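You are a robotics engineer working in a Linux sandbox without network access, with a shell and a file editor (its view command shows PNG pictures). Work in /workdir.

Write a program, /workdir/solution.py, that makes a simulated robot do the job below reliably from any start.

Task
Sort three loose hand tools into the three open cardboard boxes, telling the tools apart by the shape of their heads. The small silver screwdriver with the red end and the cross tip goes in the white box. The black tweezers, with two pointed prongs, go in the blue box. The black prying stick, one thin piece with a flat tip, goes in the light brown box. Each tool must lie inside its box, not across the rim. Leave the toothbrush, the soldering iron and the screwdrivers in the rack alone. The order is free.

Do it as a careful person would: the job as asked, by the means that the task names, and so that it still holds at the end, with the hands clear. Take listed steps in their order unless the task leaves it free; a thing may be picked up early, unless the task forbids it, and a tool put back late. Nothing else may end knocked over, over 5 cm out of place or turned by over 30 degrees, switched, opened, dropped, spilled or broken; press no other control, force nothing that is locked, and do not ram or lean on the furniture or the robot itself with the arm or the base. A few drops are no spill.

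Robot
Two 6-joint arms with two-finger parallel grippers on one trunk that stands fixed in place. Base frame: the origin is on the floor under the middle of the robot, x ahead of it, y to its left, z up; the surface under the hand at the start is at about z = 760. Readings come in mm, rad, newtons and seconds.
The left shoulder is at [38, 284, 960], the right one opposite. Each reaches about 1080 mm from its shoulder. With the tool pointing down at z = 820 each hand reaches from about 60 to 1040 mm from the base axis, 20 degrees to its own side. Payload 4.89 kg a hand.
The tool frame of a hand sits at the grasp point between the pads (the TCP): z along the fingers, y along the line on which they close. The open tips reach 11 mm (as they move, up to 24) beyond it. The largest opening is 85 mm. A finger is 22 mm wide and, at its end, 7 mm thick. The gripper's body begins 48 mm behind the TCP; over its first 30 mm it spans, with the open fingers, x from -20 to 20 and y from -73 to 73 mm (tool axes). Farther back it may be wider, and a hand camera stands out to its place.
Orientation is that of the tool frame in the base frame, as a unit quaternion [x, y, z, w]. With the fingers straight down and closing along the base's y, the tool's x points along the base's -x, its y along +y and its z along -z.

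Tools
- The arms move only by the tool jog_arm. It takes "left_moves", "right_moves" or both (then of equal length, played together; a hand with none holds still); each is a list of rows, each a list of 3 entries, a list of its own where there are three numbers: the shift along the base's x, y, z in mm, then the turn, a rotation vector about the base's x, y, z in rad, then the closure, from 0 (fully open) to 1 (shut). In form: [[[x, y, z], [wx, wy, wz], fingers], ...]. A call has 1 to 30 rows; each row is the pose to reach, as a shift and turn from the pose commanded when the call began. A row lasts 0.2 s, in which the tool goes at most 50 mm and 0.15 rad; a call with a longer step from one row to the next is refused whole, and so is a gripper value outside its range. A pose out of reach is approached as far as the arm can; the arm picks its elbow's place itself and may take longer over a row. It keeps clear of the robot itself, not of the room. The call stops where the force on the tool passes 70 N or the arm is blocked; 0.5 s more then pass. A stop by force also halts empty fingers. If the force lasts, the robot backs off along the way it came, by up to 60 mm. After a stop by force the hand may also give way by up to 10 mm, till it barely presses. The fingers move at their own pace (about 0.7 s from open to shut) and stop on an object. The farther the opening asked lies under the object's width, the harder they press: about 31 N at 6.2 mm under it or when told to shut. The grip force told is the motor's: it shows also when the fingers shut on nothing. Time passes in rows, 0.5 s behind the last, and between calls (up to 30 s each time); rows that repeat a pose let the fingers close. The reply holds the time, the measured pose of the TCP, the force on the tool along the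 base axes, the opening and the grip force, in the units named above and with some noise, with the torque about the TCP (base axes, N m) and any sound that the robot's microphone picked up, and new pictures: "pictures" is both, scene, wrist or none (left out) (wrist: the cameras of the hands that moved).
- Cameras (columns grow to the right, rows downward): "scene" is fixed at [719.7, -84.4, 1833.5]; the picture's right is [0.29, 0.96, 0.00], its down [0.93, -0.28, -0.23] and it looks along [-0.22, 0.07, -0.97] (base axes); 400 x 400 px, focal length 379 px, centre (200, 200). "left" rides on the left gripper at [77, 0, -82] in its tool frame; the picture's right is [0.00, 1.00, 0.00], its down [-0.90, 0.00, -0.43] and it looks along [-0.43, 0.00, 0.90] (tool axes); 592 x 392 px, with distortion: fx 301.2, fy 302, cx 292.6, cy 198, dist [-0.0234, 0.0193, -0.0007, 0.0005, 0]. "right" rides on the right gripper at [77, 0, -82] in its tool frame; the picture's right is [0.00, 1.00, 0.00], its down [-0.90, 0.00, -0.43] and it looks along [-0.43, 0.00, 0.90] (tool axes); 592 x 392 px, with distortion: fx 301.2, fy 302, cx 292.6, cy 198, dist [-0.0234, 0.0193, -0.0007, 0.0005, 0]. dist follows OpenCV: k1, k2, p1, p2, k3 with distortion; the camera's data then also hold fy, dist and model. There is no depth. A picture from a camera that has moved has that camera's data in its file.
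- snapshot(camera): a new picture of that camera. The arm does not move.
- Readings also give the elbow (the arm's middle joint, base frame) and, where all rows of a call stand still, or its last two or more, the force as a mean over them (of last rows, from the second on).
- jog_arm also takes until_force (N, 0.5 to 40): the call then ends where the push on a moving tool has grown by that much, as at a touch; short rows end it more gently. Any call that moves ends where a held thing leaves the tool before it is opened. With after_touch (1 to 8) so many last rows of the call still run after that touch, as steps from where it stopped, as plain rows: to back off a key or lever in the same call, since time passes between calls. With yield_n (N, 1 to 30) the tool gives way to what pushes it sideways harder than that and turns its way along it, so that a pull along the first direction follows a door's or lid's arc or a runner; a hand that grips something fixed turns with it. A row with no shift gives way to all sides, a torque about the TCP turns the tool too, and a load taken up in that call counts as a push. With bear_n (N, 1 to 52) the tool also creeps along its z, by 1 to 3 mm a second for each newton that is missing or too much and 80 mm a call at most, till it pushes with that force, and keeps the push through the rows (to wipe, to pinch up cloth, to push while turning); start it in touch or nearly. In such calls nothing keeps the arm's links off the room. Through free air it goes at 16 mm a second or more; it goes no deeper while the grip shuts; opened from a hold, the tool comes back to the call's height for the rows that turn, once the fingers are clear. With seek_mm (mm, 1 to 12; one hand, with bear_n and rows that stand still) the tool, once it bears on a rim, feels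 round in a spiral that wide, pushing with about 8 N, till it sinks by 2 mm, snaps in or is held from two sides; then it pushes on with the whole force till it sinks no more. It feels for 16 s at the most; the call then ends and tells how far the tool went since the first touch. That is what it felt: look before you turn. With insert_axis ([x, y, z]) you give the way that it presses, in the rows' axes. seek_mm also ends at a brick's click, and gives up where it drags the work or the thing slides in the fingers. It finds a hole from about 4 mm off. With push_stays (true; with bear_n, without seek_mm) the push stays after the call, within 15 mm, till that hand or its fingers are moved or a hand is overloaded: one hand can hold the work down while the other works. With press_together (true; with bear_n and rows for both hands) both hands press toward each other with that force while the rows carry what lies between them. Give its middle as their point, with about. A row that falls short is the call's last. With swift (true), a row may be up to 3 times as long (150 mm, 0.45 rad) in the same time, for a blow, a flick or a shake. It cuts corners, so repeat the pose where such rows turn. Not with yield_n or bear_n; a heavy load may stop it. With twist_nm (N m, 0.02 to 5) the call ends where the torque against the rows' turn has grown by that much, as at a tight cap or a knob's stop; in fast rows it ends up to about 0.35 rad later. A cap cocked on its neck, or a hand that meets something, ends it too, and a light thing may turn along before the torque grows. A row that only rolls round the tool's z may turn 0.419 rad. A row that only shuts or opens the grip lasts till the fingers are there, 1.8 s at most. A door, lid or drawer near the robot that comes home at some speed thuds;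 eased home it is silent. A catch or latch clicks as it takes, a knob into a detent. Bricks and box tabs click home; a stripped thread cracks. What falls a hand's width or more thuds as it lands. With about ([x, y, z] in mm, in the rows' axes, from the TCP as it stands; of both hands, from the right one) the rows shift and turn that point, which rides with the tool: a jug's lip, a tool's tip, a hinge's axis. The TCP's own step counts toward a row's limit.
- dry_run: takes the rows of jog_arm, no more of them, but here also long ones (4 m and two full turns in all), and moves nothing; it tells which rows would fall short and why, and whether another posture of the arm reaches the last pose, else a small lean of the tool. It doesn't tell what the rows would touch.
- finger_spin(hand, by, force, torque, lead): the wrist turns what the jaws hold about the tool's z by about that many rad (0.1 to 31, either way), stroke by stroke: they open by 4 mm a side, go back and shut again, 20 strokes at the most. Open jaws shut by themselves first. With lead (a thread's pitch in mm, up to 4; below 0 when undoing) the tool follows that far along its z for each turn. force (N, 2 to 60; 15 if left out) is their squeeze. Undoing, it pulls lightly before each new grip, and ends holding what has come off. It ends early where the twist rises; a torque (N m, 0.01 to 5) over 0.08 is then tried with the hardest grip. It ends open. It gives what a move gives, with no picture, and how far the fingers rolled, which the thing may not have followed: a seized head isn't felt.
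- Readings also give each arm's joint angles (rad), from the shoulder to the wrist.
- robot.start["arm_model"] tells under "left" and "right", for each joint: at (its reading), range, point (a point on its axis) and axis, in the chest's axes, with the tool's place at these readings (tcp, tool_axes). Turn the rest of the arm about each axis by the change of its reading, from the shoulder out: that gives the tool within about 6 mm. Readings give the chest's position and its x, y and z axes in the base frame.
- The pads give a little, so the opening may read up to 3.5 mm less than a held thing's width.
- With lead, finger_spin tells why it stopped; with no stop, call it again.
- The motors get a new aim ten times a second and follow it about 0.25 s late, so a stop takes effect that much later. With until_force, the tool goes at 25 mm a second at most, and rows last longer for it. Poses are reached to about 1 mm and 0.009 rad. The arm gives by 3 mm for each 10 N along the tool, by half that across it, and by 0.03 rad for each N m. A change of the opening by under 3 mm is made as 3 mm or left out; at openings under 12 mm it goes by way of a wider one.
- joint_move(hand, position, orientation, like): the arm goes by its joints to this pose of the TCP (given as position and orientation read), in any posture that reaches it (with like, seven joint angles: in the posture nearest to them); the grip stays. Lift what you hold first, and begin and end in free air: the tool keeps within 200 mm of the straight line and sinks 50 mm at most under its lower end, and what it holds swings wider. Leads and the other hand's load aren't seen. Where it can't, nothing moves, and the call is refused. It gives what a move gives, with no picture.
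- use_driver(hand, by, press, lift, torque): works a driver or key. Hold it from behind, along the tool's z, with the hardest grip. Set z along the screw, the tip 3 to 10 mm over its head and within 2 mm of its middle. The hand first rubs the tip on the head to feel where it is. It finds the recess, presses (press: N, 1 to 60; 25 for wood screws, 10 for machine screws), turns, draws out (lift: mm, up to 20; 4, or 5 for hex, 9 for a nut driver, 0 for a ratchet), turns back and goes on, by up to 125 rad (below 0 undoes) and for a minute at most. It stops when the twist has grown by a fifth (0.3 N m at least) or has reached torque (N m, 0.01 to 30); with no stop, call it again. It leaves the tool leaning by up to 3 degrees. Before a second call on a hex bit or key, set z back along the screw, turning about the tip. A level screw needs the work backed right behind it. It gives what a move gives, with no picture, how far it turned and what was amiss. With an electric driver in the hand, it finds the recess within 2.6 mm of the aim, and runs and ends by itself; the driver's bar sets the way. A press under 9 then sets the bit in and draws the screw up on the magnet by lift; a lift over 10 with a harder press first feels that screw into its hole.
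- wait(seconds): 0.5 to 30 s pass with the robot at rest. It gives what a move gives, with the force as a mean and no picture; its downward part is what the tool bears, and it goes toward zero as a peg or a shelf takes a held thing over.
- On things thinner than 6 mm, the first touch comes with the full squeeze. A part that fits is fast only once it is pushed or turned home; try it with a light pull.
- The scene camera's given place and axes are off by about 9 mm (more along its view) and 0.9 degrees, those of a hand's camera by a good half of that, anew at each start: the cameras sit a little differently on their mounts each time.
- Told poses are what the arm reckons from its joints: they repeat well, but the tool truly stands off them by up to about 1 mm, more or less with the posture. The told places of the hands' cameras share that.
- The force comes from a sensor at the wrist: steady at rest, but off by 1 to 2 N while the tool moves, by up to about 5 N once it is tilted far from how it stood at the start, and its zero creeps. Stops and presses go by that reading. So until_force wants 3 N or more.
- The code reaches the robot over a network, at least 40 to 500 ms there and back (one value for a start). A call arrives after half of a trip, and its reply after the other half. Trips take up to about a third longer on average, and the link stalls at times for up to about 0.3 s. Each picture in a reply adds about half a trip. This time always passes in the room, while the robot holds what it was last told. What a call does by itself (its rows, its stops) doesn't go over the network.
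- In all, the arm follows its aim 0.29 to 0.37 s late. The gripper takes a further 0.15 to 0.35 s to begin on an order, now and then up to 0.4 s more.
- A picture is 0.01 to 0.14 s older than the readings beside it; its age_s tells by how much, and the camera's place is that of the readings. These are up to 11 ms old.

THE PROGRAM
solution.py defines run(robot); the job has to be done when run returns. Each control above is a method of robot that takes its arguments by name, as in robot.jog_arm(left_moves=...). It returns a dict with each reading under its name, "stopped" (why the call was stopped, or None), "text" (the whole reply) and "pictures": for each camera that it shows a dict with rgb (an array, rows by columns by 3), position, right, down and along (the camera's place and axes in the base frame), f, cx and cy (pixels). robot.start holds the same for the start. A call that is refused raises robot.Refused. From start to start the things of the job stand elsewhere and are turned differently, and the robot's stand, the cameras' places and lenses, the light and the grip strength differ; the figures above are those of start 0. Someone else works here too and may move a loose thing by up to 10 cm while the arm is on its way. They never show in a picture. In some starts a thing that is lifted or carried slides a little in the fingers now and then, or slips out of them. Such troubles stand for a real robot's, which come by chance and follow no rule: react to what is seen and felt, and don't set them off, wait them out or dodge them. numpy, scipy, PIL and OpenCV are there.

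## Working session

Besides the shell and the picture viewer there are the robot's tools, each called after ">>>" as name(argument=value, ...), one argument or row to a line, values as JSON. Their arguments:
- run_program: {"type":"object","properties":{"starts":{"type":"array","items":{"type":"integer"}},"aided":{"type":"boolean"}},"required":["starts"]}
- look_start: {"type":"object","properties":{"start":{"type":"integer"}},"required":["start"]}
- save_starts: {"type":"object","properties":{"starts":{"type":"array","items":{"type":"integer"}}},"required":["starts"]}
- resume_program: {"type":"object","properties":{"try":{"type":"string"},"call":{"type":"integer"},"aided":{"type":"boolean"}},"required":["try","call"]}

Start 0 reads:
t: 0.0
left_position: [567.3, 203.3, 1032.7]
left_orientation: [-0.001, 1.0, 0.0, 0.0]
left_force: [0.0, 0.0, 0.0]
left_torque: [0.0, 0.0, 0.0]
left_gripper_width: 85.2
left_gripper_force: 0.1
left_joint angles: [0.159, 0.136, 0.0, 1.709, 1.847, 1.571, 0.159]
left_elbow: [116.1, 404.1, 1380.9]
right_position: [506.4, -315.6, 1005.9]
right_orientation: [0.0, 1.0, 0.0, 0.0]
right_force: [0.0, 0.0, 0.0]
right_torque: [0.0, 0.0, 0.0]
right_gripper_width: 85.2
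right_gripper_force: 0.1
right_joint angles: [-0.068, -0.07, 0.0, 1.995, 1.925, 1.571, -0.066]
right_elbow: [31.1, -411.0, 1383.9]
chest position: [0.0, -0.0, 960.0]
chest axes: [[1.0, 0.0004, 0.0], [-0.0004, 1.0, 0.0], [0.0, 0.0, 1.0]]
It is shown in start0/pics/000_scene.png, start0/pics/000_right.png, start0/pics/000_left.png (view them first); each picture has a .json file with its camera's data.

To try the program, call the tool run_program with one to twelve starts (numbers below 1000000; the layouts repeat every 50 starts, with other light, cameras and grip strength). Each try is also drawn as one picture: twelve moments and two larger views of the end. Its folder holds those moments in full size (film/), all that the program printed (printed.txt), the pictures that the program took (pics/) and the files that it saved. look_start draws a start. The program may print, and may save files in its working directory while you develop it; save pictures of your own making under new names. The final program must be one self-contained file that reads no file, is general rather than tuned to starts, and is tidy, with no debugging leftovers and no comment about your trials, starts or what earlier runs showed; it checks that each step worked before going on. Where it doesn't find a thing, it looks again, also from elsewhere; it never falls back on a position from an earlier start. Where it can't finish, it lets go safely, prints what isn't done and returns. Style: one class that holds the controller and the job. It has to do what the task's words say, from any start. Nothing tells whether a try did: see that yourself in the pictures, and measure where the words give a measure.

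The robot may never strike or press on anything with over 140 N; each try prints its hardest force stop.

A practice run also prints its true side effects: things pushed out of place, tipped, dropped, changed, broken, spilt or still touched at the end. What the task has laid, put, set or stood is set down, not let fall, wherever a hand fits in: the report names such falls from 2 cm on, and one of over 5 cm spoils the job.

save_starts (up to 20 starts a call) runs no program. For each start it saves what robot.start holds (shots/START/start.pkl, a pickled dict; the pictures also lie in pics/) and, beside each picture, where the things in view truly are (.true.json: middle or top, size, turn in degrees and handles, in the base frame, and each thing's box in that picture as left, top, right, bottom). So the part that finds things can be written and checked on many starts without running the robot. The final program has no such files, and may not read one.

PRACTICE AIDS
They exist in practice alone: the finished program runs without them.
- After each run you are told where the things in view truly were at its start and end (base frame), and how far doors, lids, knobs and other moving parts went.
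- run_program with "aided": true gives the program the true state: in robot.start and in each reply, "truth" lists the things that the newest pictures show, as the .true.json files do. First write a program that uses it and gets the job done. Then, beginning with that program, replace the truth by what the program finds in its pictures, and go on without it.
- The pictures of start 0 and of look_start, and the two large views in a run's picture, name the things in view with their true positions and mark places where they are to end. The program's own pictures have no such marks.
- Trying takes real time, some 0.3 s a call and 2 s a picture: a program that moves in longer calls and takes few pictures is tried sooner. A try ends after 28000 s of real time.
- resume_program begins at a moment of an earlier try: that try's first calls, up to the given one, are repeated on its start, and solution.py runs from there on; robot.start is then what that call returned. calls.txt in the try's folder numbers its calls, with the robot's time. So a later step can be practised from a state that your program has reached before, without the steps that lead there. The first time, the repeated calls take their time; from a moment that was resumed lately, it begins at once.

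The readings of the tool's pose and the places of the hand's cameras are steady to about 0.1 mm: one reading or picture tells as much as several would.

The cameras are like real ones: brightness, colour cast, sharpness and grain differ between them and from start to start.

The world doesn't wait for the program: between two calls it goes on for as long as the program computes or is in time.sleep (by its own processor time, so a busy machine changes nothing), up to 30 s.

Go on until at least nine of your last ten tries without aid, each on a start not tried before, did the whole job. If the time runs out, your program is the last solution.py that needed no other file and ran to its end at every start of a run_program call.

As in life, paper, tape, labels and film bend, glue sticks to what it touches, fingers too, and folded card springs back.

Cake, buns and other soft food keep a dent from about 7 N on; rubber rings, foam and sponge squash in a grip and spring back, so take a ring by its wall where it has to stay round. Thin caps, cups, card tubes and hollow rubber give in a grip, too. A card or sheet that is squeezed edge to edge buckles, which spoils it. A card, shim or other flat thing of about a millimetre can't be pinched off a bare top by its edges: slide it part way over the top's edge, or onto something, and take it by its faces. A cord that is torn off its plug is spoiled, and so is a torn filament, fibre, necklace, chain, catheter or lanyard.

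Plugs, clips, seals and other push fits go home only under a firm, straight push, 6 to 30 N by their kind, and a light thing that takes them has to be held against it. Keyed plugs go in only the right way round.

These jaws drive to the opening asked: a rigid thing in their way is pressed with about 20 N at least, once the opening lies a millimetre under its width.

```bash
cd /workdir; ls -laR . | head -50; cat start0/pics/*.json; nproc; python3 -c "import cv2, scipy, numpy; print(cv2.__version__, scipy.__version__, numpy.__version__)"; python3 --version
```

```text
.:
total 16
drwxr-xr-x  4 agent agent 4096 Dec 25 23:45 .
drwxr-xr-x 22 root  root  4096 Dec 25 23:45 ..
drwxr-xr-x  2 agent agent 4096 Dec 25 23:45 pics
drwxr-xr-x  3 agent agent 4096 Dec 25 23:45 start0

./pics:
total 8
drwxr-xr-x 2 agent agent 4096 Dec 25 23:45 .
drwxr-xr-x 4 agent agent 4096 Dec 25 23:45 ..

./start0:
total 12
drwxr-xr-x 3 agent agent 4096 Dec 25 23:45 .
drwxr-xr-x 4 agent agent 4096 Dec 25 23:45 ..
drwxr-xr-x 2 agent agent 4096 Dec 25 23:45 pics

./start0/pics:
total 948
drwxr-xr-x 2 agent agent   4096 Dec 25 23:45 .
drwxr-xr-x 3 agent agent   4096 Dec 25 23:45 ..
-rw-r--r-- 1 agent agent    270 Jan  1  1970 000_left.json
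-rw-r--r-- 1 agent agent 306142 Jan  1  1970 000_left.png
-rw-r--r-- 1 agent agent    271 Jan  1  1970 000_right.json
-rw-r--r-- 1 agent agent 337737 Jan  1  1970 000_right.png
-rw-r--r-- 1 agent agent    194 Jan  1  1970 000_scene.json
-rw-r--r-- 1 agent agent 300412 Jan  1  1970 000_scene.png
{"position": [490.5, 202.6, 1114.9], "right": [0.0001, 1.0, 0.002], "down": [0.9022, -0.001, 0.4314], "along": [0.4314, 0.0018, -0.9022], "f": 301.2, "cx": 292.6, "cy": 198.0, "fy": 302.0, "dist": [-0.0234, 0.0193, -0.0007, 0.0005, 0], "model": "radial", "age_s": 0.038}{"position": [430.0, -315.4, 1088.6], "right": [0.0019, 1.0, 0.0026], "down": [0.9024, -0.0028, 0.431], "along": [0.431, 0.0015, -0.9024], "f": 301.2, "cx": 292.6, "cy": 198.0, "fy": 302.0, "dist": [-0.0234, 0.0193, -0.0007, 0.0005, 0], "model": "radial", "age_s": 0.041}{"position": [719.7, -84.4, 1833.5], "right": [0.2893, 0.9572, 0.0], "down": [0.931, -0.2814, -0.2327], "along": [-0.2228, 0.0673, -0.9725], "f": 378.7, "cx": 200.0, "cy": 200.0, "age_s": 0.072}2
4.12.0 1.16.1 2.3.5
Python 3.13.15
```

View /workdir/start0/pics/000_scene.png

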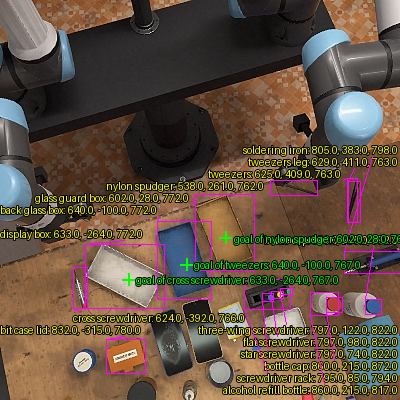

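View /workdir/start0/pics/000_left.png

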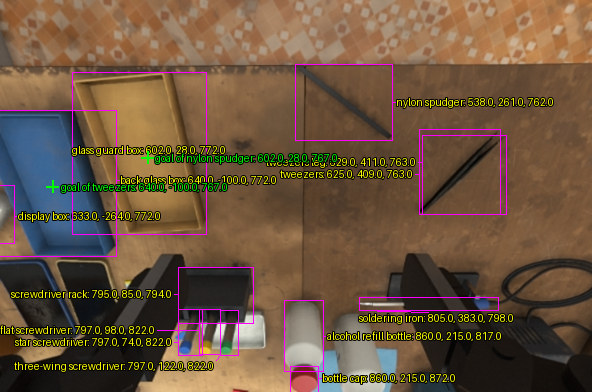

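View /workdir/start0/pics/000_right.png

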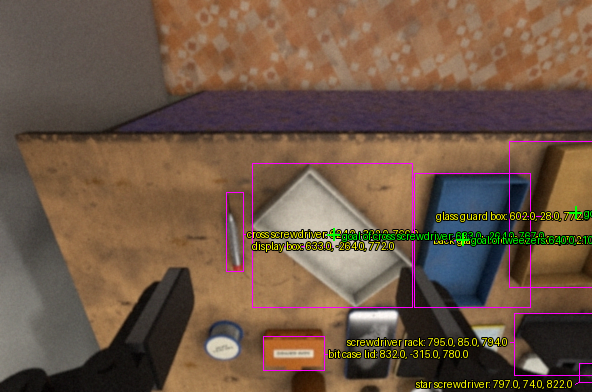

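>>> save_starts(
  starts=[0,1,2,3,4,5,6,7,8,9,10,11,12,13,14,15,16,17,18,19],
)

```text
shots/0: start.pkl, pics/000_scene.true.json, pics/000_right.true.json, pics/000_left.true.json
shots/1: start.pkl, pics/000_scene.true.json, pics/000_right.true.json, pics/000_left.true.json
shots/2: start.pkl, pics/000_scene.true.json, pics/000_right.true.json, pics/000_left.true.json
shots/3: start.pkl, pics/000_scene.true.json, pics/000_right.true.json, pics/000_left.true.json
shots/4: start.pkl, pics/000_scene.true.json, pics/000_right.true.json, pics/000_left.true.json
shots/5: start.pkl, pics/000_scene.true.json, pics/000_right.true.json, pics/000_left.true.json
shots/6: start.pkl, pics/000_scene.true.json, pics/000_right.true.json, pics/000_left.true.json
shots/7: start.pkl, pics/000_scene.true.json, pics/000_right.true.json, pics/000_left.true.json
shots/8: start.pkl, pics/000_scene.true.json, pics/000_right.true.json, pics/000_left.true.json
shots/9: start.pkl, pics/000_scene.true.json, pics/000_right.true.json, pics/000_left.true.json
shots/10: start.pkl, pics/000_scene.true.json, pics/000_right.true.json, pics/000_left.true.json
shots/11: start.pkl, pics/000_scene.true.json, pics/000_right.true.json, pics/000_left.true.json
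shots/12: start.pkl, pics/000_scene.true.json, pics/000_right.true.json, pics/000_left.true.json
shots/13: start.pkl, pics/000_scene.true.json, pics/000_right.true.json, pics/000_left.true.json
shots/14: start.pkl, pics/000_scene.true.json, pics/000_right.true.json, pics/000_left.true.json
shots/15: start.pkl, pics/000_scene.true.json, pics/000_right.true.json, pics/000_left.true.json
shots/16: start.pkl, pics/000_scene.true.json, pics/000_right.true.json, pics/000_left.true.json
shots/17: start.pkl, pics/000_scene.true.json, pics/000_right.true.json, pics/000_left.true.json
shots/18: start.pkl, pics/000_scene.true.json, pics/000_right.true.json, pics/000_left.true.json
shots/19: start.pkl, pics/000_scene.true.json, pics/000_right.true.json, pics/000_left.true.json
```

```bash
cd /workdir; ls -R shots/0; cat shots/0/pics/000_scene.true.json; echo; cat shots/0/pics/000_left.true.json; python3 -c "
import pickle
d=pickle.load(open('shots/0/start.pkl','rb'))
for k,v in d.items():
    if k=='pictures':
        for c,p in v.items(): print(c,{a:(b if a!='rgb' else b.shape) for a,b in p.items()})
    else: print(k,repr(v))
"
```

```text
shots/0:
pics
start.pkl

shots/0/pics:
000_left.json
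000_left.png
000_left.true.json
000_right.json
000_right.png
000_right.true.json
000_scene.json
000_scene.png
000_scene.true.json
{"time_s": 0.0, "things": [{"name": "cross screwdriver", "centre": [624.0, -392.0, 766.0], "size": [14.0, 13.0, 112.0], "yaw": 90.0, "tilt": 91, "foot_top_z": [758.0, 775.0], "box": [73, 267, 87, 308]}, {"name": "display box", "centre": [633.0, -264.0, 772.0], "size": [187.0, 97.0, 25.0], "yaw": 46.0, "tilt": 0, "foot_top_z": [760.0, 785.0], "box": [85, 244, 164, 308]}, {"name": "tweezers", "centre": [625.0, 409.0, 763.0], "size": [132.0, 8.0, 7.0], "yaw": 144.0, "tilt": 0, "foot_top_z": [760.0, 767.0], "box": [347, 178, 357, 222]}, {"name": "back glass box", "centre": [640.0, -100.0, 772.0], "size": [187.0, 97.0, 25.0], "yaw": -180.0, "tilt": 0, "foot_top_z": [760.0, 785.0], "box": [157, 221, 211, 299]}, {"name": "nylon spudger", "centre": [538.0, 261.0, 762.0], "size": [142.0, 6.0, 5.0], "yaw": 55.0, "tilt": 0, "foot_top_z": [760.0, 765.0], "box": [270, 180, 317, 195]}, {"name": "glass guard box", "centre": [602.0, 28.0, 772.0], "size": [187.0, 97.0, 25.0], "yaw": -176.0, "tilt": 0, "foot_top_z": [760.0, 785.0], "box": [195, 194, 254, 270]}, {"name": "three-wing screwdriver", "centre": [797.0, 122.0, 822.0], "size": [14.0, 13.0, 112.0], "yaw": 90.0, "tilt": 178, "foot_top_z": [766.0, 878.0], "box": [280, 288, 292, 294]}, {"name": "flat screwdriver", "centre": [797.0, 98.0, 822.0], "size": [14.0, 13.0, 112.0], "yaw": 90.0, "tilt": 178, "foot_top_z": [766.0, 878.0], "box": [271, 291, 283, 298]}, {"name": "star screwdriver", "centre": [797.0, 74.0, 822.0], "size": [14.0, 13.0, 112.0], "yaw": 90.0, "tilt": 178, "foot_top_z": [766.0, 878.0], "box": [262, 293, 273, 301]}, {"name": "bottle cap", "centre": [860.0, 215.0, 872.0], "size": [35.0, 34.0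, 13.0], "yaw": 30.0, "tilt": 0, "foot_top_z": [865.0, 878.0], "box": [326, 297, 342, 312]}, {"name": "tweezers leg", "centre": [629.0, 411.0, 763.0], "moves": "turns", "axis": [0.0, 0.0, 1.0], "pivot": [665.0, 383.0, 763.0], "now": -0.0, "shut_open": [0.0, 5.0], "box": [348, 181, 360, 222]}, {"name": "screwdriver rack", "centre": [795.0, 85.0, 794.0], "size": [108.0, 50.0, 68.0], "yaw": 90.0, "tilt": 0, "foot_top_z": [760.0, 828.0], "box": [244, 279, 290, 309]}, {"name": "bottle cap", "centre": [890.0, 295.0, 892.0], "size": [35.0, 34.0, 13.0], "yaw": 30.0, "tilt": 0, "foot_top_z": [885.0, 898.0], "box": [365, 299, 381, 314]}, {"name": "alcohol refill bottle", "centre": [860.0, 215.0, 817.0], "size": [54.0, 54.0, 115.0], "yaw": 30.0, "tilt": 0, "foot_top_z": [760.0, 875.0], "box": [310, 292, 338, 315]}, {"name": "soldering iron", "centre": [805.0, 383.0, 798.0], "size": [178.0, 18.0, 17.0], "yaw": 90.0, "tilt": 0, "foot_top_z": [789.0, 806.0], "box": [344, 251, 400, 273]}, {"name": "bit case lid", "centre": [832.0, -315.0, 780.0], "handles": [[865.0, -315.0, 780.0]], "moves": "turns", "axis": [0.0, -1.0, 0.0], "pivot": [799.0, -315.0, 778.0], "now": -0.0, "shut_open": [0.0, 110.0], "box": [106, 339, 145, 373]}]}
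{"time_s": 0.0, "things": [{"name": "cross screwdriver", "centre": [624.0, -392.0, 766.0], "size": [14.0, 13.0, 112.0], "yaw": 90.0, "tilt": 91, "foot_top_z": [758.0, 775.0]}, {"name": "display box", "centre": [633.0, -264.0, 772.0], "size": [187.0, 97.0, 25.0], "yaw": 46.0, "tilt": 0, "foot_top_z": [760.0, 785.0], "box": [-8, 185, 14, 243]}, {"name": "tweezers", "centre": [625.0, 409.0, 763.0], "size": [132.0, 8.0, 7.0], "yaw": 144.0, "tilt": 0, "foot_top_z": [760.0, 767.0], "box": [419, 129, 500, 214]}, {"name": "back glass box", "centre": [640.0, -100.0, 772.0], "size": [187.0, 97.0, 25.0], "yaw": -180.0, "tilt": 0, "foot_top_z": [760.0, 785.0], "box": [-9, 110, 116, 256]}, {"name": "nylon spudger", "centre": [538.0, 261.0, 762.0], "size": [142.0, 6.0, 5.0], "yaw": 55.0, "tilt": 0, "foot_top_z": [760.0, 765.0], "box": [295, 64, 392, 140]}, {"name": "glass guard box", "centre": [602.0, 28.0, 772.0], "size": [187.0, 97.0, 25.0], "yaw": -176.0, "tilt": 0, "foot_top_z": [760.0, 785.0], "box": [72, 72, 206, 234]}, {"name": "three-wing screwdriver", "centre": [797.0, 122.0, 822.0], "size": [14.0, 13.0, 112.0], "yaw": 90.0, "tilt": 178, "foot_top_z": [766.0, 878.0], "box": [220, 310, 238, 355]}, {"name": "flat screwdriver", "centre": [797.0, 98.0, 822.0], "size": [14.0, 13.0, 112.0], "yaw": 90.0, "tilt": 178, "foot_top_z": [766.0, 878.0], "box": [199, 309, 220, 354]}, {"name": "star screwdriver", "centre": [797.0, 74.0, 822.0], "size": [14.0, 13.0, 112.0], "yaw": 90.0, "tilt": 178, "foot_top_z": [766.0, 878.0], "box": [178, 309, 202, 355]}, {"name": "bottle cap", "centre": [860.0, 215.0, 872.0], "size": [35.0, 34.0, 13.0], "yaw": 30.0, "tilt": 0, "foot_top_z": [865.0, 878.0], "box": [290, 366, 318, 393]}, {"name": "tweezers leg", "centre": [629.0, 411.0, 763.0], "moves": "turns",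 "axis": [0.0, 0.0, 1.0], "pivot": [665.0, 383.0, 763.0], "now": -0.0, "shut_open": [0.0, 5.0], "box": [422, 135, 506, 214]}, {"name": "screwdriver rack", "centre": [795.0, 85.0, 794.0], "size": [108.0, 50.0, 68.0], "yaw": 90.0, "tilt": 0, "foot_top_z": [760.0, 828.0], "box": [178, 267, 253, 323]}, {"name": "bottle cap", "centre": [890.0, 295.0, 892.0], "size": [35.0, 34.0, 13.0], "yaw": 30.0, "tilt": 0, "foot_top_z": [885.0, 898.0]}, {"name": "alcohol refill bottle", "centre": [860.0, 215.0, 817.0], "size": [54.0, 54.0, 115.0], "yaw": 30.0, "tilt": 0, "foot_top_z": [760.0, 875.0], "box": [284, 300, 323, 371]}, {"name": "soldering iron", "centre": [805.0, 383.0, 798.0], "size": [178.0, 18.0, 17.0], "yaw": 90.0, "tilt": 0, "foot_top_z": [789.0, 806.0], "box": [359, 297, 498, 310]}, {"name": "bit case lid", "centre": [832.0, -315.0, 780.0], "handles": [[865.0, -315.0, 780.0]], "moves": "turns", "axis": [0.0, -1.0, 0.0], "pivot": [799.0, -315.0, 778.0], "now": -0.0, "shut_open": [0.0, 110.0]}]}stopped None
text 't: 0.0\nleft_position: [567.3, 203.3, 1032.7]\nleft_orientation: [-0.001, 1.0, 0.0, 0.0]\nleft_force: [0.0, 0.0, 0.0]\nleft_torque: [0.0, 0.0, 0.0]\nleft_gripper_width: 85.2\nleft_gripper_force: 0.1\nleft_joint angles: [0.159, 0.136, 0.0, 1.709, 1.847, 1.571, 0.159]\nleft_elbow: [116.1, 404.1, 1380.9]\nright_position: [506.4, -315.6, 1005.9]\nright_orientation: [0.0, 1.0, 0.0, 0.0]\nright_force: [0.0, 0.0, 0.0]\nright_torque: [0.0, 0.0, 0.0]\nright_gripper_width: 85.2\nright_gripper_force: 0.1\nright_joint angles: [-0.068, -0.07, 0.0, 1.995, 1.925, 1.571, -0.066]\nright_elbow: [31.1, -411.0, 1383.9]\nchest position: [0.0, -0.0, 960.0]\nchest axes: [[1.0, 0.0004, 0.0], [-0.0004, 1.0, 0.0], [0.0, 0.0, 1.0]]'
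t 0.0
left_position [567.3, 203.3, 1032.7]
left_orientation [-0.001, 1.0, 0.0, 0.0]
left_force [0.0, 0.0, 0.0]
left_torque [0.0, 0.0, 0.0]
left_gripper_width 85.2
left_gripper_force 0.1
left_joint angles [0.159, 0.136, 0.0, 1.709, 1.847, 1.571, 0.159]
left_elbow [116.1, 404.1, 1380.9]
right_position [506.4, -315.6, 1005.9]
right_orientation [0.0, 1.0, 0.0, 0.0]
right_force [0.0, 0.0, 0.0]
right_torque [0.0, 0.0, 0.0]
right_gripper_width 85.2
right_gripper_force 0.1
right_joint angles [-0.068, -0.07, 0.0, 1.995, 1.925, 1.571, -0.066]
right_elbow [31.1, -411.0, 1383.9]
chest position [0.0, -0.0, 960.0]
chest axes [[1.0, 0.0004, 0.0], [-0.0004, 1.0, 0.0], [0.0, 0.0, 1.0]]
scene {'position': array([ 719.7,  -84.4, 1833.5]), 'right': array([0.2893, 0.9572, 0.    ]), 'down': array([ 0.931 , -0.2814, -0.2327]), 'along': array([-0.2228,  0.0673, -0.9725]), 'f': 378.7, 'cx': 200.0, 'cy': 200.0, 'age_s': 0.072, 'rgb': (400, 400, 3)}
right {'position': array([ 430. , -315.4, 1088.6]), 'right': array([0.0019, 1.    , 0.0026]), 'down': array([ 0.9024, -0.0028,  0.431 ]), 'along': array([ 0.431 ,  0.0015, -0.9024]), 'f': 301.2, 'cx': 292.6, 'cy': 198.0, 'fy': 302.0, 'dist': array([-0.0234,  0.0193, -0.0007,  0.0005,  0.    ]), 'model': 'radial', 'age_s': 0.041, 'rgb': (392, 592, 3)}
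left {'position': array([ 490.5,  202.6, 1114.9]), 'right': array([1.e-04, 1.e+00, 2.e-03]), 'down': array([ 0.9022, -0.001 ,  0.4314]), 'along': array([ 0.4314,  0.0018, -0.9022]), 'f': 301.2, 'cx': 292.6, 'cy': 198.0, 'fy': 302.0, 'dist': array([-0.0234,  0.0193, -0.0007,  0.0005,  0.    ]), 'model': 'radial', 'age_s': 0.038, 'rgb': (392, 592, 3)}
arm_model {'left': {'at': [0.15882, 0.13666, 0.0, 1.70885, 1.84569, 1.5708, 0.15952], 'range': [[-2.96706, 2.96706], [-1.65806, 1.95477], [0.0, 0.0], [0.03491, 2.86234], [-1.15192, 4.76475], [-2.96706, 2.96706], [-3.05433, 3.05433]], 'point': [[60.0, 420.0, 0.0], [38.2, 283.7, 0.0], [38.2, 283.7, 0.0], [116.0, 403.9, 421.0], [488.6, 344.2, 314.7], [468.5, 218.8, 314.7], [567.3, 203.0, 214.8]], 'axis': [[0.0, 0.0, -1.0], [0.1582, 0.9874, 0.0], [0.0, 0.0, 0.0], [0.1582, 0.9874, 0.0], [-0.1582, -0.9874, 0.0], [0.9874, -0.1582, 0.0003], [-0.0003, 0.0001, 1.0]], 'slides': [False, False, False, False, False, False, False], 'tcp': [567.3, 203.0, 72.7], 'tool_axes': [[-1.0, -0.0007, -0.0003], [-0.0007, 1.0, -0.0001], [0.0003, -0.0001, -1.0]]}, 'right': {'at': [-0.06772, -0.06929, 0.0, 1.99439, 1.92492, 1.57027, -0.06685], 'range': [[-2.96706, 2.96706], [-1.65806, 1.95477], [0.0, 0.0], [0.03491, 2.86234], [-1.15192, 4.76475], [-2.96706, 2.96706], [-3.05433, 3.05433]], 'point': [[60.0, -420.0, 0.0], [69.3, -282.3, 0.0], [69.3, -282.3, 0.0], [31.1, -411.0, 424.0], [397.9, -435.9, 288.0], [406.5, -309.2, 288.0], [506.3, -315.9, 188.0]], 'axis': [[0.0, 0.0, 1.0], [0.0676, 0.9977, 0.0], [0.0, 0.0, 0.0], [0.0676, 0.9977, 0.0], [-0.0676, -0.9977, 0.0], [-0.9977, 0.0676, 0.0001], [-0.0001, 0.0006, -1.0]], 'slides': [False, False, False, False, False, False, False], 'tcp': [506.3, -315.8, 46.0], 'tool_axes': [[-1.0, 0.0008, 0.0001], [0.0008, 1.0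, 0.0006], [-0.0001, 0.0006, -1.0]]}}
```

>>> save_starts(
  starts=[20,21,22,23,24,25,26,27,28,29],
)

```text
shots/20: start.pkl, pics/000_scene.true.json, pics/000_right.true.json, pics/000_left.true.json
shots/21: start.pkl, pics/000_scene.true.json, pics/000_right.true.json, pics/000_left.true.json
shots/22: start.pkl, pics/000_scene.true.json, pics/000_right.true.json, pics/000_left.true.json
shots/23: start.pkl, pics/000_scene.true.json, pics/000_right.true.json, pics/000_left.true.json
shots/24: start.pkl, pics/000_scene.true.json, pics/000_right.true.json, pics/000_left.true.json
shots/25: start.pkl, pics/000_scene.true.json, pics/000_right.true.json, pics/000_left.true.json
shots/26: start.pkl, pics/000_scene.true.json, pics/000_right.true.json, pics/000_left.true.json
shots/27: start.pkl, pics/000_scene.true.json, pics/000_right.true.json, pics/000_left.true.json
shots/28: start.pkl, pics/000_scene.true.json, pics/000_right.true.json, pics/000_left.true.json
shots/29: start.pkl, pics/000_scene.true.json, pics/000_right.true.json, pics/000_left.true.json
```

```bash
cd /workdir; mkdir -p dev view; cat > dev/mont.py <<'E'
import pickle,sys,numpy as np,cv2
from PIL import Image
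def mont(ids,out):
    rows=[]
    for s in ids:
        d=pickle.load(open(f'shots/{s}/start.pkl','rb'))['pictures']
        ims=[np.pad(d['right']['rgb'],((0,8),(0,4),(0,0))),np.pad(d['left']['rgb'],((0,8),(0,4),(0,0))),d['scene']['rgb']]
        r=np.ascontiguousarray(np.hstack(ims)); cv2.putText(r,str(s),(5,25),0,0.9,(255,255,0),2)
        rows.append(r)
    Image.fromarray(np.vstack(rows)).save(out)
for k in range(5): mont(range(4*k,4*k+4),f'view/m{k}.png')
E
python3 dev/mont.py; python3 - <<'E'
import json,glob,pickle
for s in range(20):
    T={}
    for c in ('scene','left','right'):
        for t in json.load(open(f'/workdir/shots/{s}/pics/000_{c}.true.json'))['things']: T[t['name']]=t
    d=pickle.load(open(f'/workdir/shots/{s}/start.pkl','rb'))
    print(s,d['left_position'],d['right_position'],d['pictures']['scene']['position'], d['chest position'])
    for n in ['cross screwdriver','tweezers','nylon spudger','display box','back glass box','glass guard box','screwdriver rack']:
        t=T.get(n); print('    ',n,t and (t['centre'],t['size'],t['yaw'],t['tilt'],t['foot_top_z']))
    print('    ',[n for n in T if n not in ['cross screwdriver','tweezers','nylon spudger','display box','back glass box','glass guard box','screwdriver rack']] if s<3 else '')
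E
```

```text
0 [567.3, 203.3, 1032.7] [506.4, -315.6, 1005.9] [ 719.7  -84.4 1833.5] [0.0, -0.0, 960.0]
     cross screwdriver ([624.0, -392.0, 766.0], [14.0, 13.0, 112.0], 90.0, 91, [758.0, 775.0])
     tweezers ([625.0, 409.0, 763.0], [132.0, 8.0, 7.0], 144.0, 0, [760.0, 767.0])
     nylon spudger ([538.0, 261.0, 762.0], [142.0, 6.0, 5.0], 55.0, 0, [760.0, 765.0])
     display box ([633.0, -264.0, 772.0], [187.0, 97.0, 25.0], 46.0, 0, [760.0, 785.0])
     back glass box ([640.0, -100.0, 772.0], [187.0, 97.0, 25.0], -180.0, 0, [760.0, 785.0])
     glass guard box ([602.0, 28.0, 772.0], [187.0, 97.0, 25.0], -176.0, 0, [760.0, 785.0])
     screwdriver rack ([795.0, 85.0, 794.0], [108.0, 50.0, 68.0], 90.0, 0, [760.0, 828.0])
     ['three-wing screwdriver', 'flat screwdriver', 'star screwdriver', 'bottle cap', 'tweezers leg', 'alcohol refill bottle', 'soldering iron', 'bit case lid']
1 [684.1, 211.5, 1028.1] [495.5, -262.2, 1065.0] [ 278.3  144.4 1815.1] [0.0, 0.1, 960.1]
     cross screwdriver ([674.0, -392.0, 766.0], [14.0, 13.0, 112.0], 90.0, 91, [758.0, 775.0])
     tweezers ([677.0, 419.0, 763.0], [132.0, 8.0, 7.0], 69.0, 0, [760.0, 767.0])
     nylon spudger ([649.0, 233.0, 762.0], [142.0, 6.0, 5.0], -76.0, 0, [760.0, 765.0])
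     display box ([636.0, -270.0, 772.0], [187.0, 97.0, 25.0], -19.0, 0, [760.0, 785.0])
     back glass box ([627.0, -87.0, 772.0], [187.0, 97.0, 25.0], 177.0, 0, [760.0, 785.0])
     glass guard box ([690.0, 50.0, 772.0], [187.0, 97.0, 25.0], -180.0, 0, [760.0, 785.0])
     screwdriver rack ([845.0, 85.0, 794.0], [108.0, 50.0, 68.0], 90.0, 0, [760.0, 828.0])
     ['three-wing screwdriver', 'bottle cap', 'flat screwdriver', 'star screwdriver', 'alcohol refill bottle', 'tweezers leg', 'distilled water bottle', 'soldering iron']
2 [654.8, 225.4, 1049.4] [589.9, -281.4, 1020.8] [ 201.3  -21.6 2136.9] [0.0, 0.0, 960.0]
     cross screwdriver ([624.0, -342.0, 766.0], [14.0, 13.0, 112.0], 90.0, 91, [758.0, 775.0])
     tweezers ([555.0, 327.0, 763.0], [132.0, 8.0, 7.0], -130.0, 0, [760.0, 767.0])
     nylon spudger ([665.0, 435.0, 762.0], [142.0, 6.0, 5.0], -174.0, 0, [760.0, 765.0])
     display box ([640.0, -200.0, 772.0], [187.0, 97.0, 25.0], -180.0, 0, [760.0, 785.0])
     back glass box ([640.0, -50.0, 772.0], [187.0, 97.0, 25.0], -180.0, 0, [760.0, 785.0])
     glass guard box ([599.0, 118.0, 772.0], [187.0, 97.0, 25.0], 80.0, 0, [760.0, 785.0])
     screwdriver rack ([795.0, 135.0, 794.0], [108.0, 50.0, 68.0], 90.0, 0, [760.0, 828.0])
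     ['three-wing screwdriver', 'flat screwdriver', 'bottle cap', 'star screwdriver', 'alcohol refill bottle', 'tweezers leg', 'bit case lid', 'solder reel']
3 [653.8, 311.1, 1016.6] [634.2, -173.7, 1047.3] [ 712.6  385.  1783.3] [-0.1, -0.1, 959.9]
     cross screwdriver ([674.0, -292.0, 766.0], [14.0, 13.0, 112.0], 90.0, 91, [758.0, 775.0])
     tweezers ([670.0, 467.0, 763.0], [132.0, 8.0, 7.0], -61.0, 0, [760.0, 767.0])
     nylon spudger ([674.0, 334.0, 762.0], [142.0, 6.0, 5.0], 163.0, 0, [760.0, 765.0])
     display box ([642.0, -154.0, 772.0], [187.0, 97.0, 25.0], 120.0, 0, [760.0, 785.0])
     back glass box ([674.0, 21.0, 772.0], [187.0, 97.0, 25.0], -4.0, 0, [760.0, 785.0])
     glass guard box ([690.0, 150.0, 772.0], [187.0, 97.0, 25.0], -180.0, 0, [760.0, 785.0])
     screwdriver rack ([845.0, 185.0, 794.0], [108.0, 50.0, 68.0], 90.0, 0, [760.0, 828.0])
     
4 [524.7, 197.0, 1102.3] [539.6, -151.8, 1039.6] [ 626.6 -177.  1854.9] [-0.0, -0.1, 960.1]
     cross screwdriver ([574.0, -342.0, 766.0], [14.0, 13.0, 112.0], 90.0, 91, [758.0, 775.0])
     tweezers ([664.0, 273.0, 763.0], [132.0, 8.0, 7.0], -24.0, 0, [760.0, 767.0])
     nylon spudger ([576.0, 607.0, 762.0], [142.0, 6.0, 5.0], 138.0, 0, [760.0, 765.0])
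     display box ([536.0, -231.0, 772.0], [187.0, 97.0, 25.0], 6.0, 0, [760.0, 785.0])
     back glass box ([590.0, -50.0, 772.0], [187.0, 97.0, 25.0], -180.0, 0, [760.0, 785.0])
     glass guard box ([579.0, 120.0, 772.0], [187.0, 97.0, 25.0], -154.0, 0, [760.0, 785.0])
     screwdriver rack ([745.0, 135.0, 794.0], [108.0, 50.0, 68.0], 90.0, 0, [760.0, 828.0])
     
5 [550.8, 303.4, 1001.1] [645.2, -179.3, 1014.5] [ 942.6  326.  2118. ] [-0.1, 0.2, 960.1]
     cross screwdriver ([624.0, -292.0, 766.0], [14.0, 13.0, 112.0], 90.0, 91, [758.0, 775.0])
     tweezers ([682.0, 502.0, 763.0], [132.0, 8.0, 7.0], -174.0, 0, [760.0, 767.0])
     nylon spudger ([606.0, 378.0, 762.0], [142.0, 6.0, 5.0], -73.0, 0, [760.0, 765.0])
     display box ([587.0, -169.0, 772.0], [187.0, 97.0, 25.0], -137.0, 0, [760.0, 785.0])
     back glass box ([628.0, 11.0, 772.0], [187.0, 97.0, 25.0], -6.0, 0, [760.0, 785.0])
     glass guard box ([597.0, 182.0, 772.0], [187.0, 97.0, 25.0], 8.0, 0, [760.0, 785.0])
     screwdriver rack None
     
6 [558.6, 287.8, 1015.2] [630.6, -237.1, 1010.9] [ 384.4  227.6 1921. ] [0.0, 0.0, 960.1]
     cross screwdriver ([624.0, -392.0, 766.0], [14.0, 13.0, 112.0], 90.0, 91, [758.0, 775.0])
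     tweezers ([580.0, 229.0, 763.0], [132.0, 8.0, 7.0], -25.0, 0, [760.0, 767.0])
     nylon spudger ([716.0, 544.0, 762.0], [142.0, 6.0, 5.0], 86.0, 0, [760.0, 765.0])
     display box ([611.0, -235.0, 772.0], [187.0, 97.0, 25.0], 2.0, 0, [760.0, 785.0])
     back glass box ([640.0, -100.0, 772.0], [187.0, 97.0, 25.0], -180.0, 0, [760.0, 785.0])
     glass guard box ([593.0, 73.0, 772.0], [187.0, 97.0, 25.0], -150.0, 0, [760.0, 785.0])
     screwdriver rack None
     
7 [523.6, 199.5, 1096.6] [644.3, -268.4, 1064.7] [ 473.2  163.3 1830.1] [0.0, 0.0, 960.0]
     cross screwdriver ([624.0, -392.0, 766.0], [14.0, 13.0, 112.0], 90.0, 91, [758.0, 775.0])
     tweezers ([690.0, 176.0, 763.0], [132.0, 8.0, 7.0], -169.0, 0, [760.0, 767.0])
     nylon spudger ([662.0, 377.0, 762.0], [142.0, 6.0, 5.0], -125.0, 0, [760.0, 765.0])
     display box ([596.0, -269.0, 772.0], [187.0, 97.0, 25.0], -166.0, 0, [760.0, 785.0])
     back glass box ([640.0, -100.0, 772.0], [187.0, 97.0, 25.0], -180.0, 0, [760.0, 785.0])
     glass guard box ([596.0, 66.0, 772.0], [187.0, 97.0, 25.0], 6.0, 0, [760.0, 785.0])
     screwdriver rack None
     
8 [580.4, 296.8, 1069.9] [651.4, -236.6, 1026.7] [ 216.4  -56.  1753.5] [0.0, -0.1, 960.1]
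     cross screwdriver ([624.0, -342.0, 766.0], [14.0, 13.0, 112.0], 90.0, 91, [758.0, 775.0])
     tweezers ([712.0, 302.0, 763.0], [132.0, 8.0, 7.0], 109.0, 0, [760.0, 767.0])
     nylon spudger ([590.0, 360.0, 762.0], [142.0, 6.0, 5.0], -93.0, 0, [760.0, 765.0])
     display box ([640.0, -200.0, 772.0], [187.0, 97.0, 25.0], -180.0, 0, [760.0, 785.0])
     back glass box ([640.0, -50.0, 772.0], [187.0, 97.0, 25.0], -180.0, 0, [760.0, 785.0])
     glass guard box ([648.0, 93.0, 772.0], [187.0, 97.0, 25.0], -12.0, 0, [760.0, 785.0])
     screwdriver rack None
     
9 [704.1, 234.9, 998.6] [664.5, -259.1, 1058.8] [ 337.5    1.9 1743.7] [0.1, -0.0, 959.8]
     cross screwdriver ([674.0, -342.0, 766.0], [14.0, 13.0, 112.0], 90.0, 91, [758.0, 775.0])
     tweezers ([673.0, 310.0, 763.0], [132.0, 8.0, 7.0], 10.0, 0, [760.0, 767.0])
     nylon spudger ([701.0, 245.0, 762.0], [142.0, 6.0, 5.0], -1.0, 0, [760.0, 765.0])
     display box ([630.0, -174.0, 772.0], [187.0, 97.0, 25.0], -177.0, 0, [760.0, 785.0])
     back glass box ([690.0, -50.0, 772.0], [187.0, 97.0, 25.0], -180.0, 0, [760.0, 785.0])
     glass guard box ([683.0, 133.0, 772.0], [187.0, 97.0, 25.0], -17.0, 0, [760.0, 785.0])
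     screwdriver rack ([845.0, 135.0, 794.0], [108.0, 50.0, 68.0], 90.0, 0, [760.0, 828.0])
     
10 [533.2, 173.5, 1029.6] [704.0, -344.6, 1016.7] [ 909.   191.5 1756.1] [-0.1, -0.1, 960.0]
     cross screwdriver ([674.0, -392.0, 766.0], [14.0, 13.0, 112.0], 90.0, 91, [758.0, 775.0])
     tweezers ([766.0, 255.0, 763.0], [132.0, 8.0, 7.0], -1.0, 0, [760.0, 767.0])
     nylon spudger ([621.0, 337.0, 762.0], [142.0, 6.0, 5.0], 96.0, 0, [760.0, 765.0])
     display box ([690.0, -250.0, 772.0], [187.0, 97.0, 25.0], -180.0, 0, [760.0, 785.0])
     back glass box ([690.0, -100.0, 772.0], [187.0, 97.0, 25.0], -180.0, 0, [760.0, 785.0])
     glass guard box ([649.0, 93.0, 772.0], [187.0, 97.0, 25.0], -94.0, 0, [760.0, 785.0])
     screwdriver rack None
     
11 [620.9, 256.1, 1040.2] [702.4, -328.1, 1004.9] [ 776.9  371.3 1857. ] [-0.1, 0.2, 959.9]
     cross screwdriver ([674.0, -342.0, 766.0], [14.0, 13.0, 112.0], 90.0, 91, [758.0, 775.0])
     tweezers ([751.0, 275.0, 763.0], [132.0, 8.0, 7.0], 132.0, 0, [760.0, 767.0])
     nylon spudger ([632.0, 550.0, 762.0], [142.0, 6.0, 5.0], -117.0, 0, [760.0, 765.0])
     display box ([721.0, -219.0, 772.0], [187.0, 97.0, 25.0], 94.0, 0, [760.0, 785.0])
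     back glass box ([690.0, -50.0, 772.0], [187.0, 97.0, 25.0], -180.0, 0, [760.0, 785.0])
     glass guard box ([690.0, 100.0, 772.0], [187.0, 97.0, 25.0], -180.0, 0, [760.0, 785.0])
     screwdriver rack None
     
12 [685.9, 293.4, 1007.8] [667.7, -267.8, 1003.9] [ 148.5  -99.  2141.2] [0.1, -0.2, 959.9]
     cross screwdriver ([624.0, -342.0, 766.0], [14.0, 13.0, 112.0], 90.0, 91, [758.0, 775.0])
     tweezers ([731.0, 284.0, 763.0], [132.0, 8.0, 7.0], -107.0, 0, [760.0, 767.0])
     nylon spudger ([551.0, 485.0, 762.0], [142.0, 6.0, 5.0], -159.0, 0, [760.0, 765.0])
     display box ([588.0, -206.0, 772.0], [187.0, 97.0, 25.0], 73.0, 0, [760.0, 785.0])
     back glass box ([582.0, -24.0, 772.0], [187.0, 97.0, 25.0], 173.0, 0, [760.0, 785.0])
     glass guard box ([632.0, 126.0, 772.0], [187.0, 97.0, 25.0], 175.0, 0, [760.0, 785.0])
     screwdriver rack None
     
13 [558.0, 234.3, 1009.7] [575.3, -270.2, 1036.1] [ 804.3  -42.8 1765.9] [-0.0, 0.0, 960.0]
     cross screwdriver ([624.0, -292.0, 766.0], [14.0, 13.0, 112.0], 90.0, 91, [758.0, 775.0])
     tweezers ([696.0, 402.0, 763.0], [132.0, 8.0, 7.0], 120.0, 0, [760.0, 767.0])
     nylon spudger ([655.0, 251.0, 762.0], [142.0, 6.0, 5.0], 5.0, 0, [760.0, 765.0])
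     display box ([640.0, -150.0, 772.0], [187.0, 97.0, 25.0], -180.0, 0, [760.0, 785.0])
     back glass box ([603.0, -22.0, 772.0], [187.0, 97.0, 25.0], 171.0, 0, [760.0, 785.0])
     glass guard box ([652.0, 150.0, 772.0], [187.0, 97.0, 25.0], 161.0, 0, [760.0, 785.0])
     screwdriver rack ([795.0, 185.0, 794.0], [108.0, 50.0, 68.0], 90.0, 0, [760.0, 828.0])
     
14 [524.5, 198.9, 1032.9] [517.1, -216.6, 1080.7] [ 639.7  151.9 1829.8] [0.1, -0.0, 959.9]
     cross screwdriver ([624.0, -342.0, 766.0], [14.0, 13.0, 112.0], 90.0, 91, [758.0, 775.0])
     tweezers ([683.0, 453.0, 763.0], [132.0, 8.0, 7.0], 22.0, 0, [760.0, 767.0])
     nylon spudger ([735.0, 340.0, 762.0], [142.0, 6.0, 5.0], -31.0, 0, [760.0, 765.0])
     display box ([614.0, -224.0, 772.0], [187.0, 97.0, 25.0], 172.0, 0, [760.0, 785.0])
     back glass box ([615.0, -29.0, 772.0], [187.0, 97.0, 25.0], 7.0, 0, [760.0, 785.0])
     glass guard box ([577.0, 151.0, 772.0], [187.0, 97.0, 25.0], 170.0, 0, [760.0, 785.0])
     screwdriver rack ([795.0, 135.0, 794.0], [108.0, 50.0, 68.0], 90.0, 0, [760.0, 828.0])
     
15 [638.7, 412.4, 1003.9] [530.2, -181.5, 1081.5] [ 369.9  168.  1828.3] [0.1, -0.1, 960.1]
     cross screwdriver ([574.0, -292.0, 766.0], [14.0, 13.0, 112.0], 90.0, 91, [758.0, 775.0])
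     tweezers ([537.0, 230.0, 763.0], [132.0, 8.0, 7.0], 67.0, 0, [760.0, 767.0])
     nylon spudger ([542.0, 524.0, 762.0], [142.0, 6.0, 5.0], -177.0, 0, [760.0, 765.0])
     display box ([590.0, -150.0, 772.0], [187.0, 97.0, 25.0], -180.0, 0, [760.0, 785.0])
     back glass box ([552.0, -24.0, 772.0], [187.0, 97.0, 25.0], -176.0, 0, [760.0, 785.0])
     glass guard box ([638.0, 161.0, 772.0], [187.0, 97.0, 25.0], 94.0, 0, [760.0, 785.0])
     screwdriver rack None
     
16 [586.2, 190.1, 1079.4] [509.9, -232.9, 1062.6] [ 531.5 -135.  1789.6] [0.1, 0.0, 959.9]
     cross screwdriver ([574.0, -342.0, 766.0], [14.0, 13.0, 112.0], 90.0, 91, [758.0, 775.0])
     tweezers ([505.0, 321.0, 763.0], [132.0, 8.0, 7.0], 152.0, 0, [760.0, 767.0])
     nylon spudger ([720.0, 277.0, 762.0], [142.0, 6.0, 5.0], 67.0, 0, [760.0, 765.0])
     display box ([579.0, -177.0, 772.0], [187.0, 97.0, 25.0], -171.0, 0, [760.0, 785.0])
     back glass box ([590.0, -50.0, 772.0], [187.0, 97.0, 25.0], -180.0, 0, [760.0, 785.0])
     glass guard box ([517.0, 117.0, 772.0], [187.0, 97.0, 25.0], 73.0, 0, [760.0, 785.0])
     screwdriver rack ([745.0, 135.0, 794.0], [108.0, 50.0, 68.0], 90.0, 0, [760.0, 828.0])
     
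17 [579.6, 260.9, 1099.5] [650.7, -368.0, 1043.2] [ 362.9 -172.2 1825. ] [0.0, 0.1, 960.0]
     cross screwdriver ([674.0, -392.0, 766.0], [14.0, 13.0, 112.0], 90.0, 91, [758.0, 775.0])
     tweezers ([652.0, 403.0, 763.0], [132.0, 8.0, 7.0], 41.0, 0, [760.0, 767.0])
     nylon spudger ([753.0, 415.0, 762.0], [142.0, 6.0, 5.0], -86.0, 0, [760.0, 765.0])
     display box ([624.0, -222.0, 772.0], [187.0, 97.0, 25.0], 174.0, 0, [760.0, 785.0])
     back glass box ([690.0, -100.0, 772.0], [187.0, 97.0, 25.0], -180.0, 0, [760.0, 785.0])
     glass guard box ([698.0, 62.0, 772.0], [187.0, 97.0, 25.0], 153.0, 0, [760.0, 785.0])
     screwdriver rack None
     
18 [690.3, 273.1, 1043.0] [710.5, -292.8, 1014.7] [ 301.4 -213.  1829.9] [-0.2, 0.1, 959.9]
     cross screwdriver ([574.0, -392.0, 766.0], [14.0, 13.0, 112.0], 90.0, 91, [758.0, 775.0])
     tweezers ([559.0, 127.0, 763.0], [132.0, 8.0, 7.0], 0.0, 0, [760.0, 767.0])
     nylon spudger ([650.0, 496.0, 762.0], [142.0, 6.0, 5.0], 101.0, 0, [760.0, 765.0])
     display box ([583.0, -271.0, 772.0], [187.0, 97.0, 25.0], -152.0, 0, [760.0, 785.0])
     back glass box ([590.0, -100.0, 772.0], [187.0, 97.0, 25.0], -180.0, 0, [760.0, 785.0])
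     glass guard box ([590.0, 50.0, 772.0], [187.0, 97.0, 25.0], -180.0, 0, [760.0, 785.0])
     screwdriver rack None
     
19 [550.4, 109.1, 1088.4] [618.7, -277.6, 1015.8] [ 664.6  152.  1754.4] [0.0, -0.1, 959.8]
     cross screwdriver ([624.0, -392.0, 766.0], [14.0, 13.0, 112.0], 90.0, 91, [758.0, 775.0])
     tweezers ([583.0, 252.0, 763.0], [132.0, 8.0, 7.0], 109.0, 0, [760.0, 767.0])
     nylon spudger ([731.0, 164.0, 762.0], [142.0, 6.0, 5.0], 177.0, 0, [760.0, 765.0])
     display box ([640.0, -250.0, 772.0], [187.0, 97.0, 25.0], -180.0, 0, [760.0, 785.0])
     back glass box ([640.0, -136.0, 772.0], [187.0, 97.0, 25.0], -1.0, 0, [760.0, 785.0])
     glass guard box ([640.0, 50.0, 772.0], [187.0, 97.0, 25.0], -180.0, 0, [760.0, 785.0])
     screwdriver rack None
     
```

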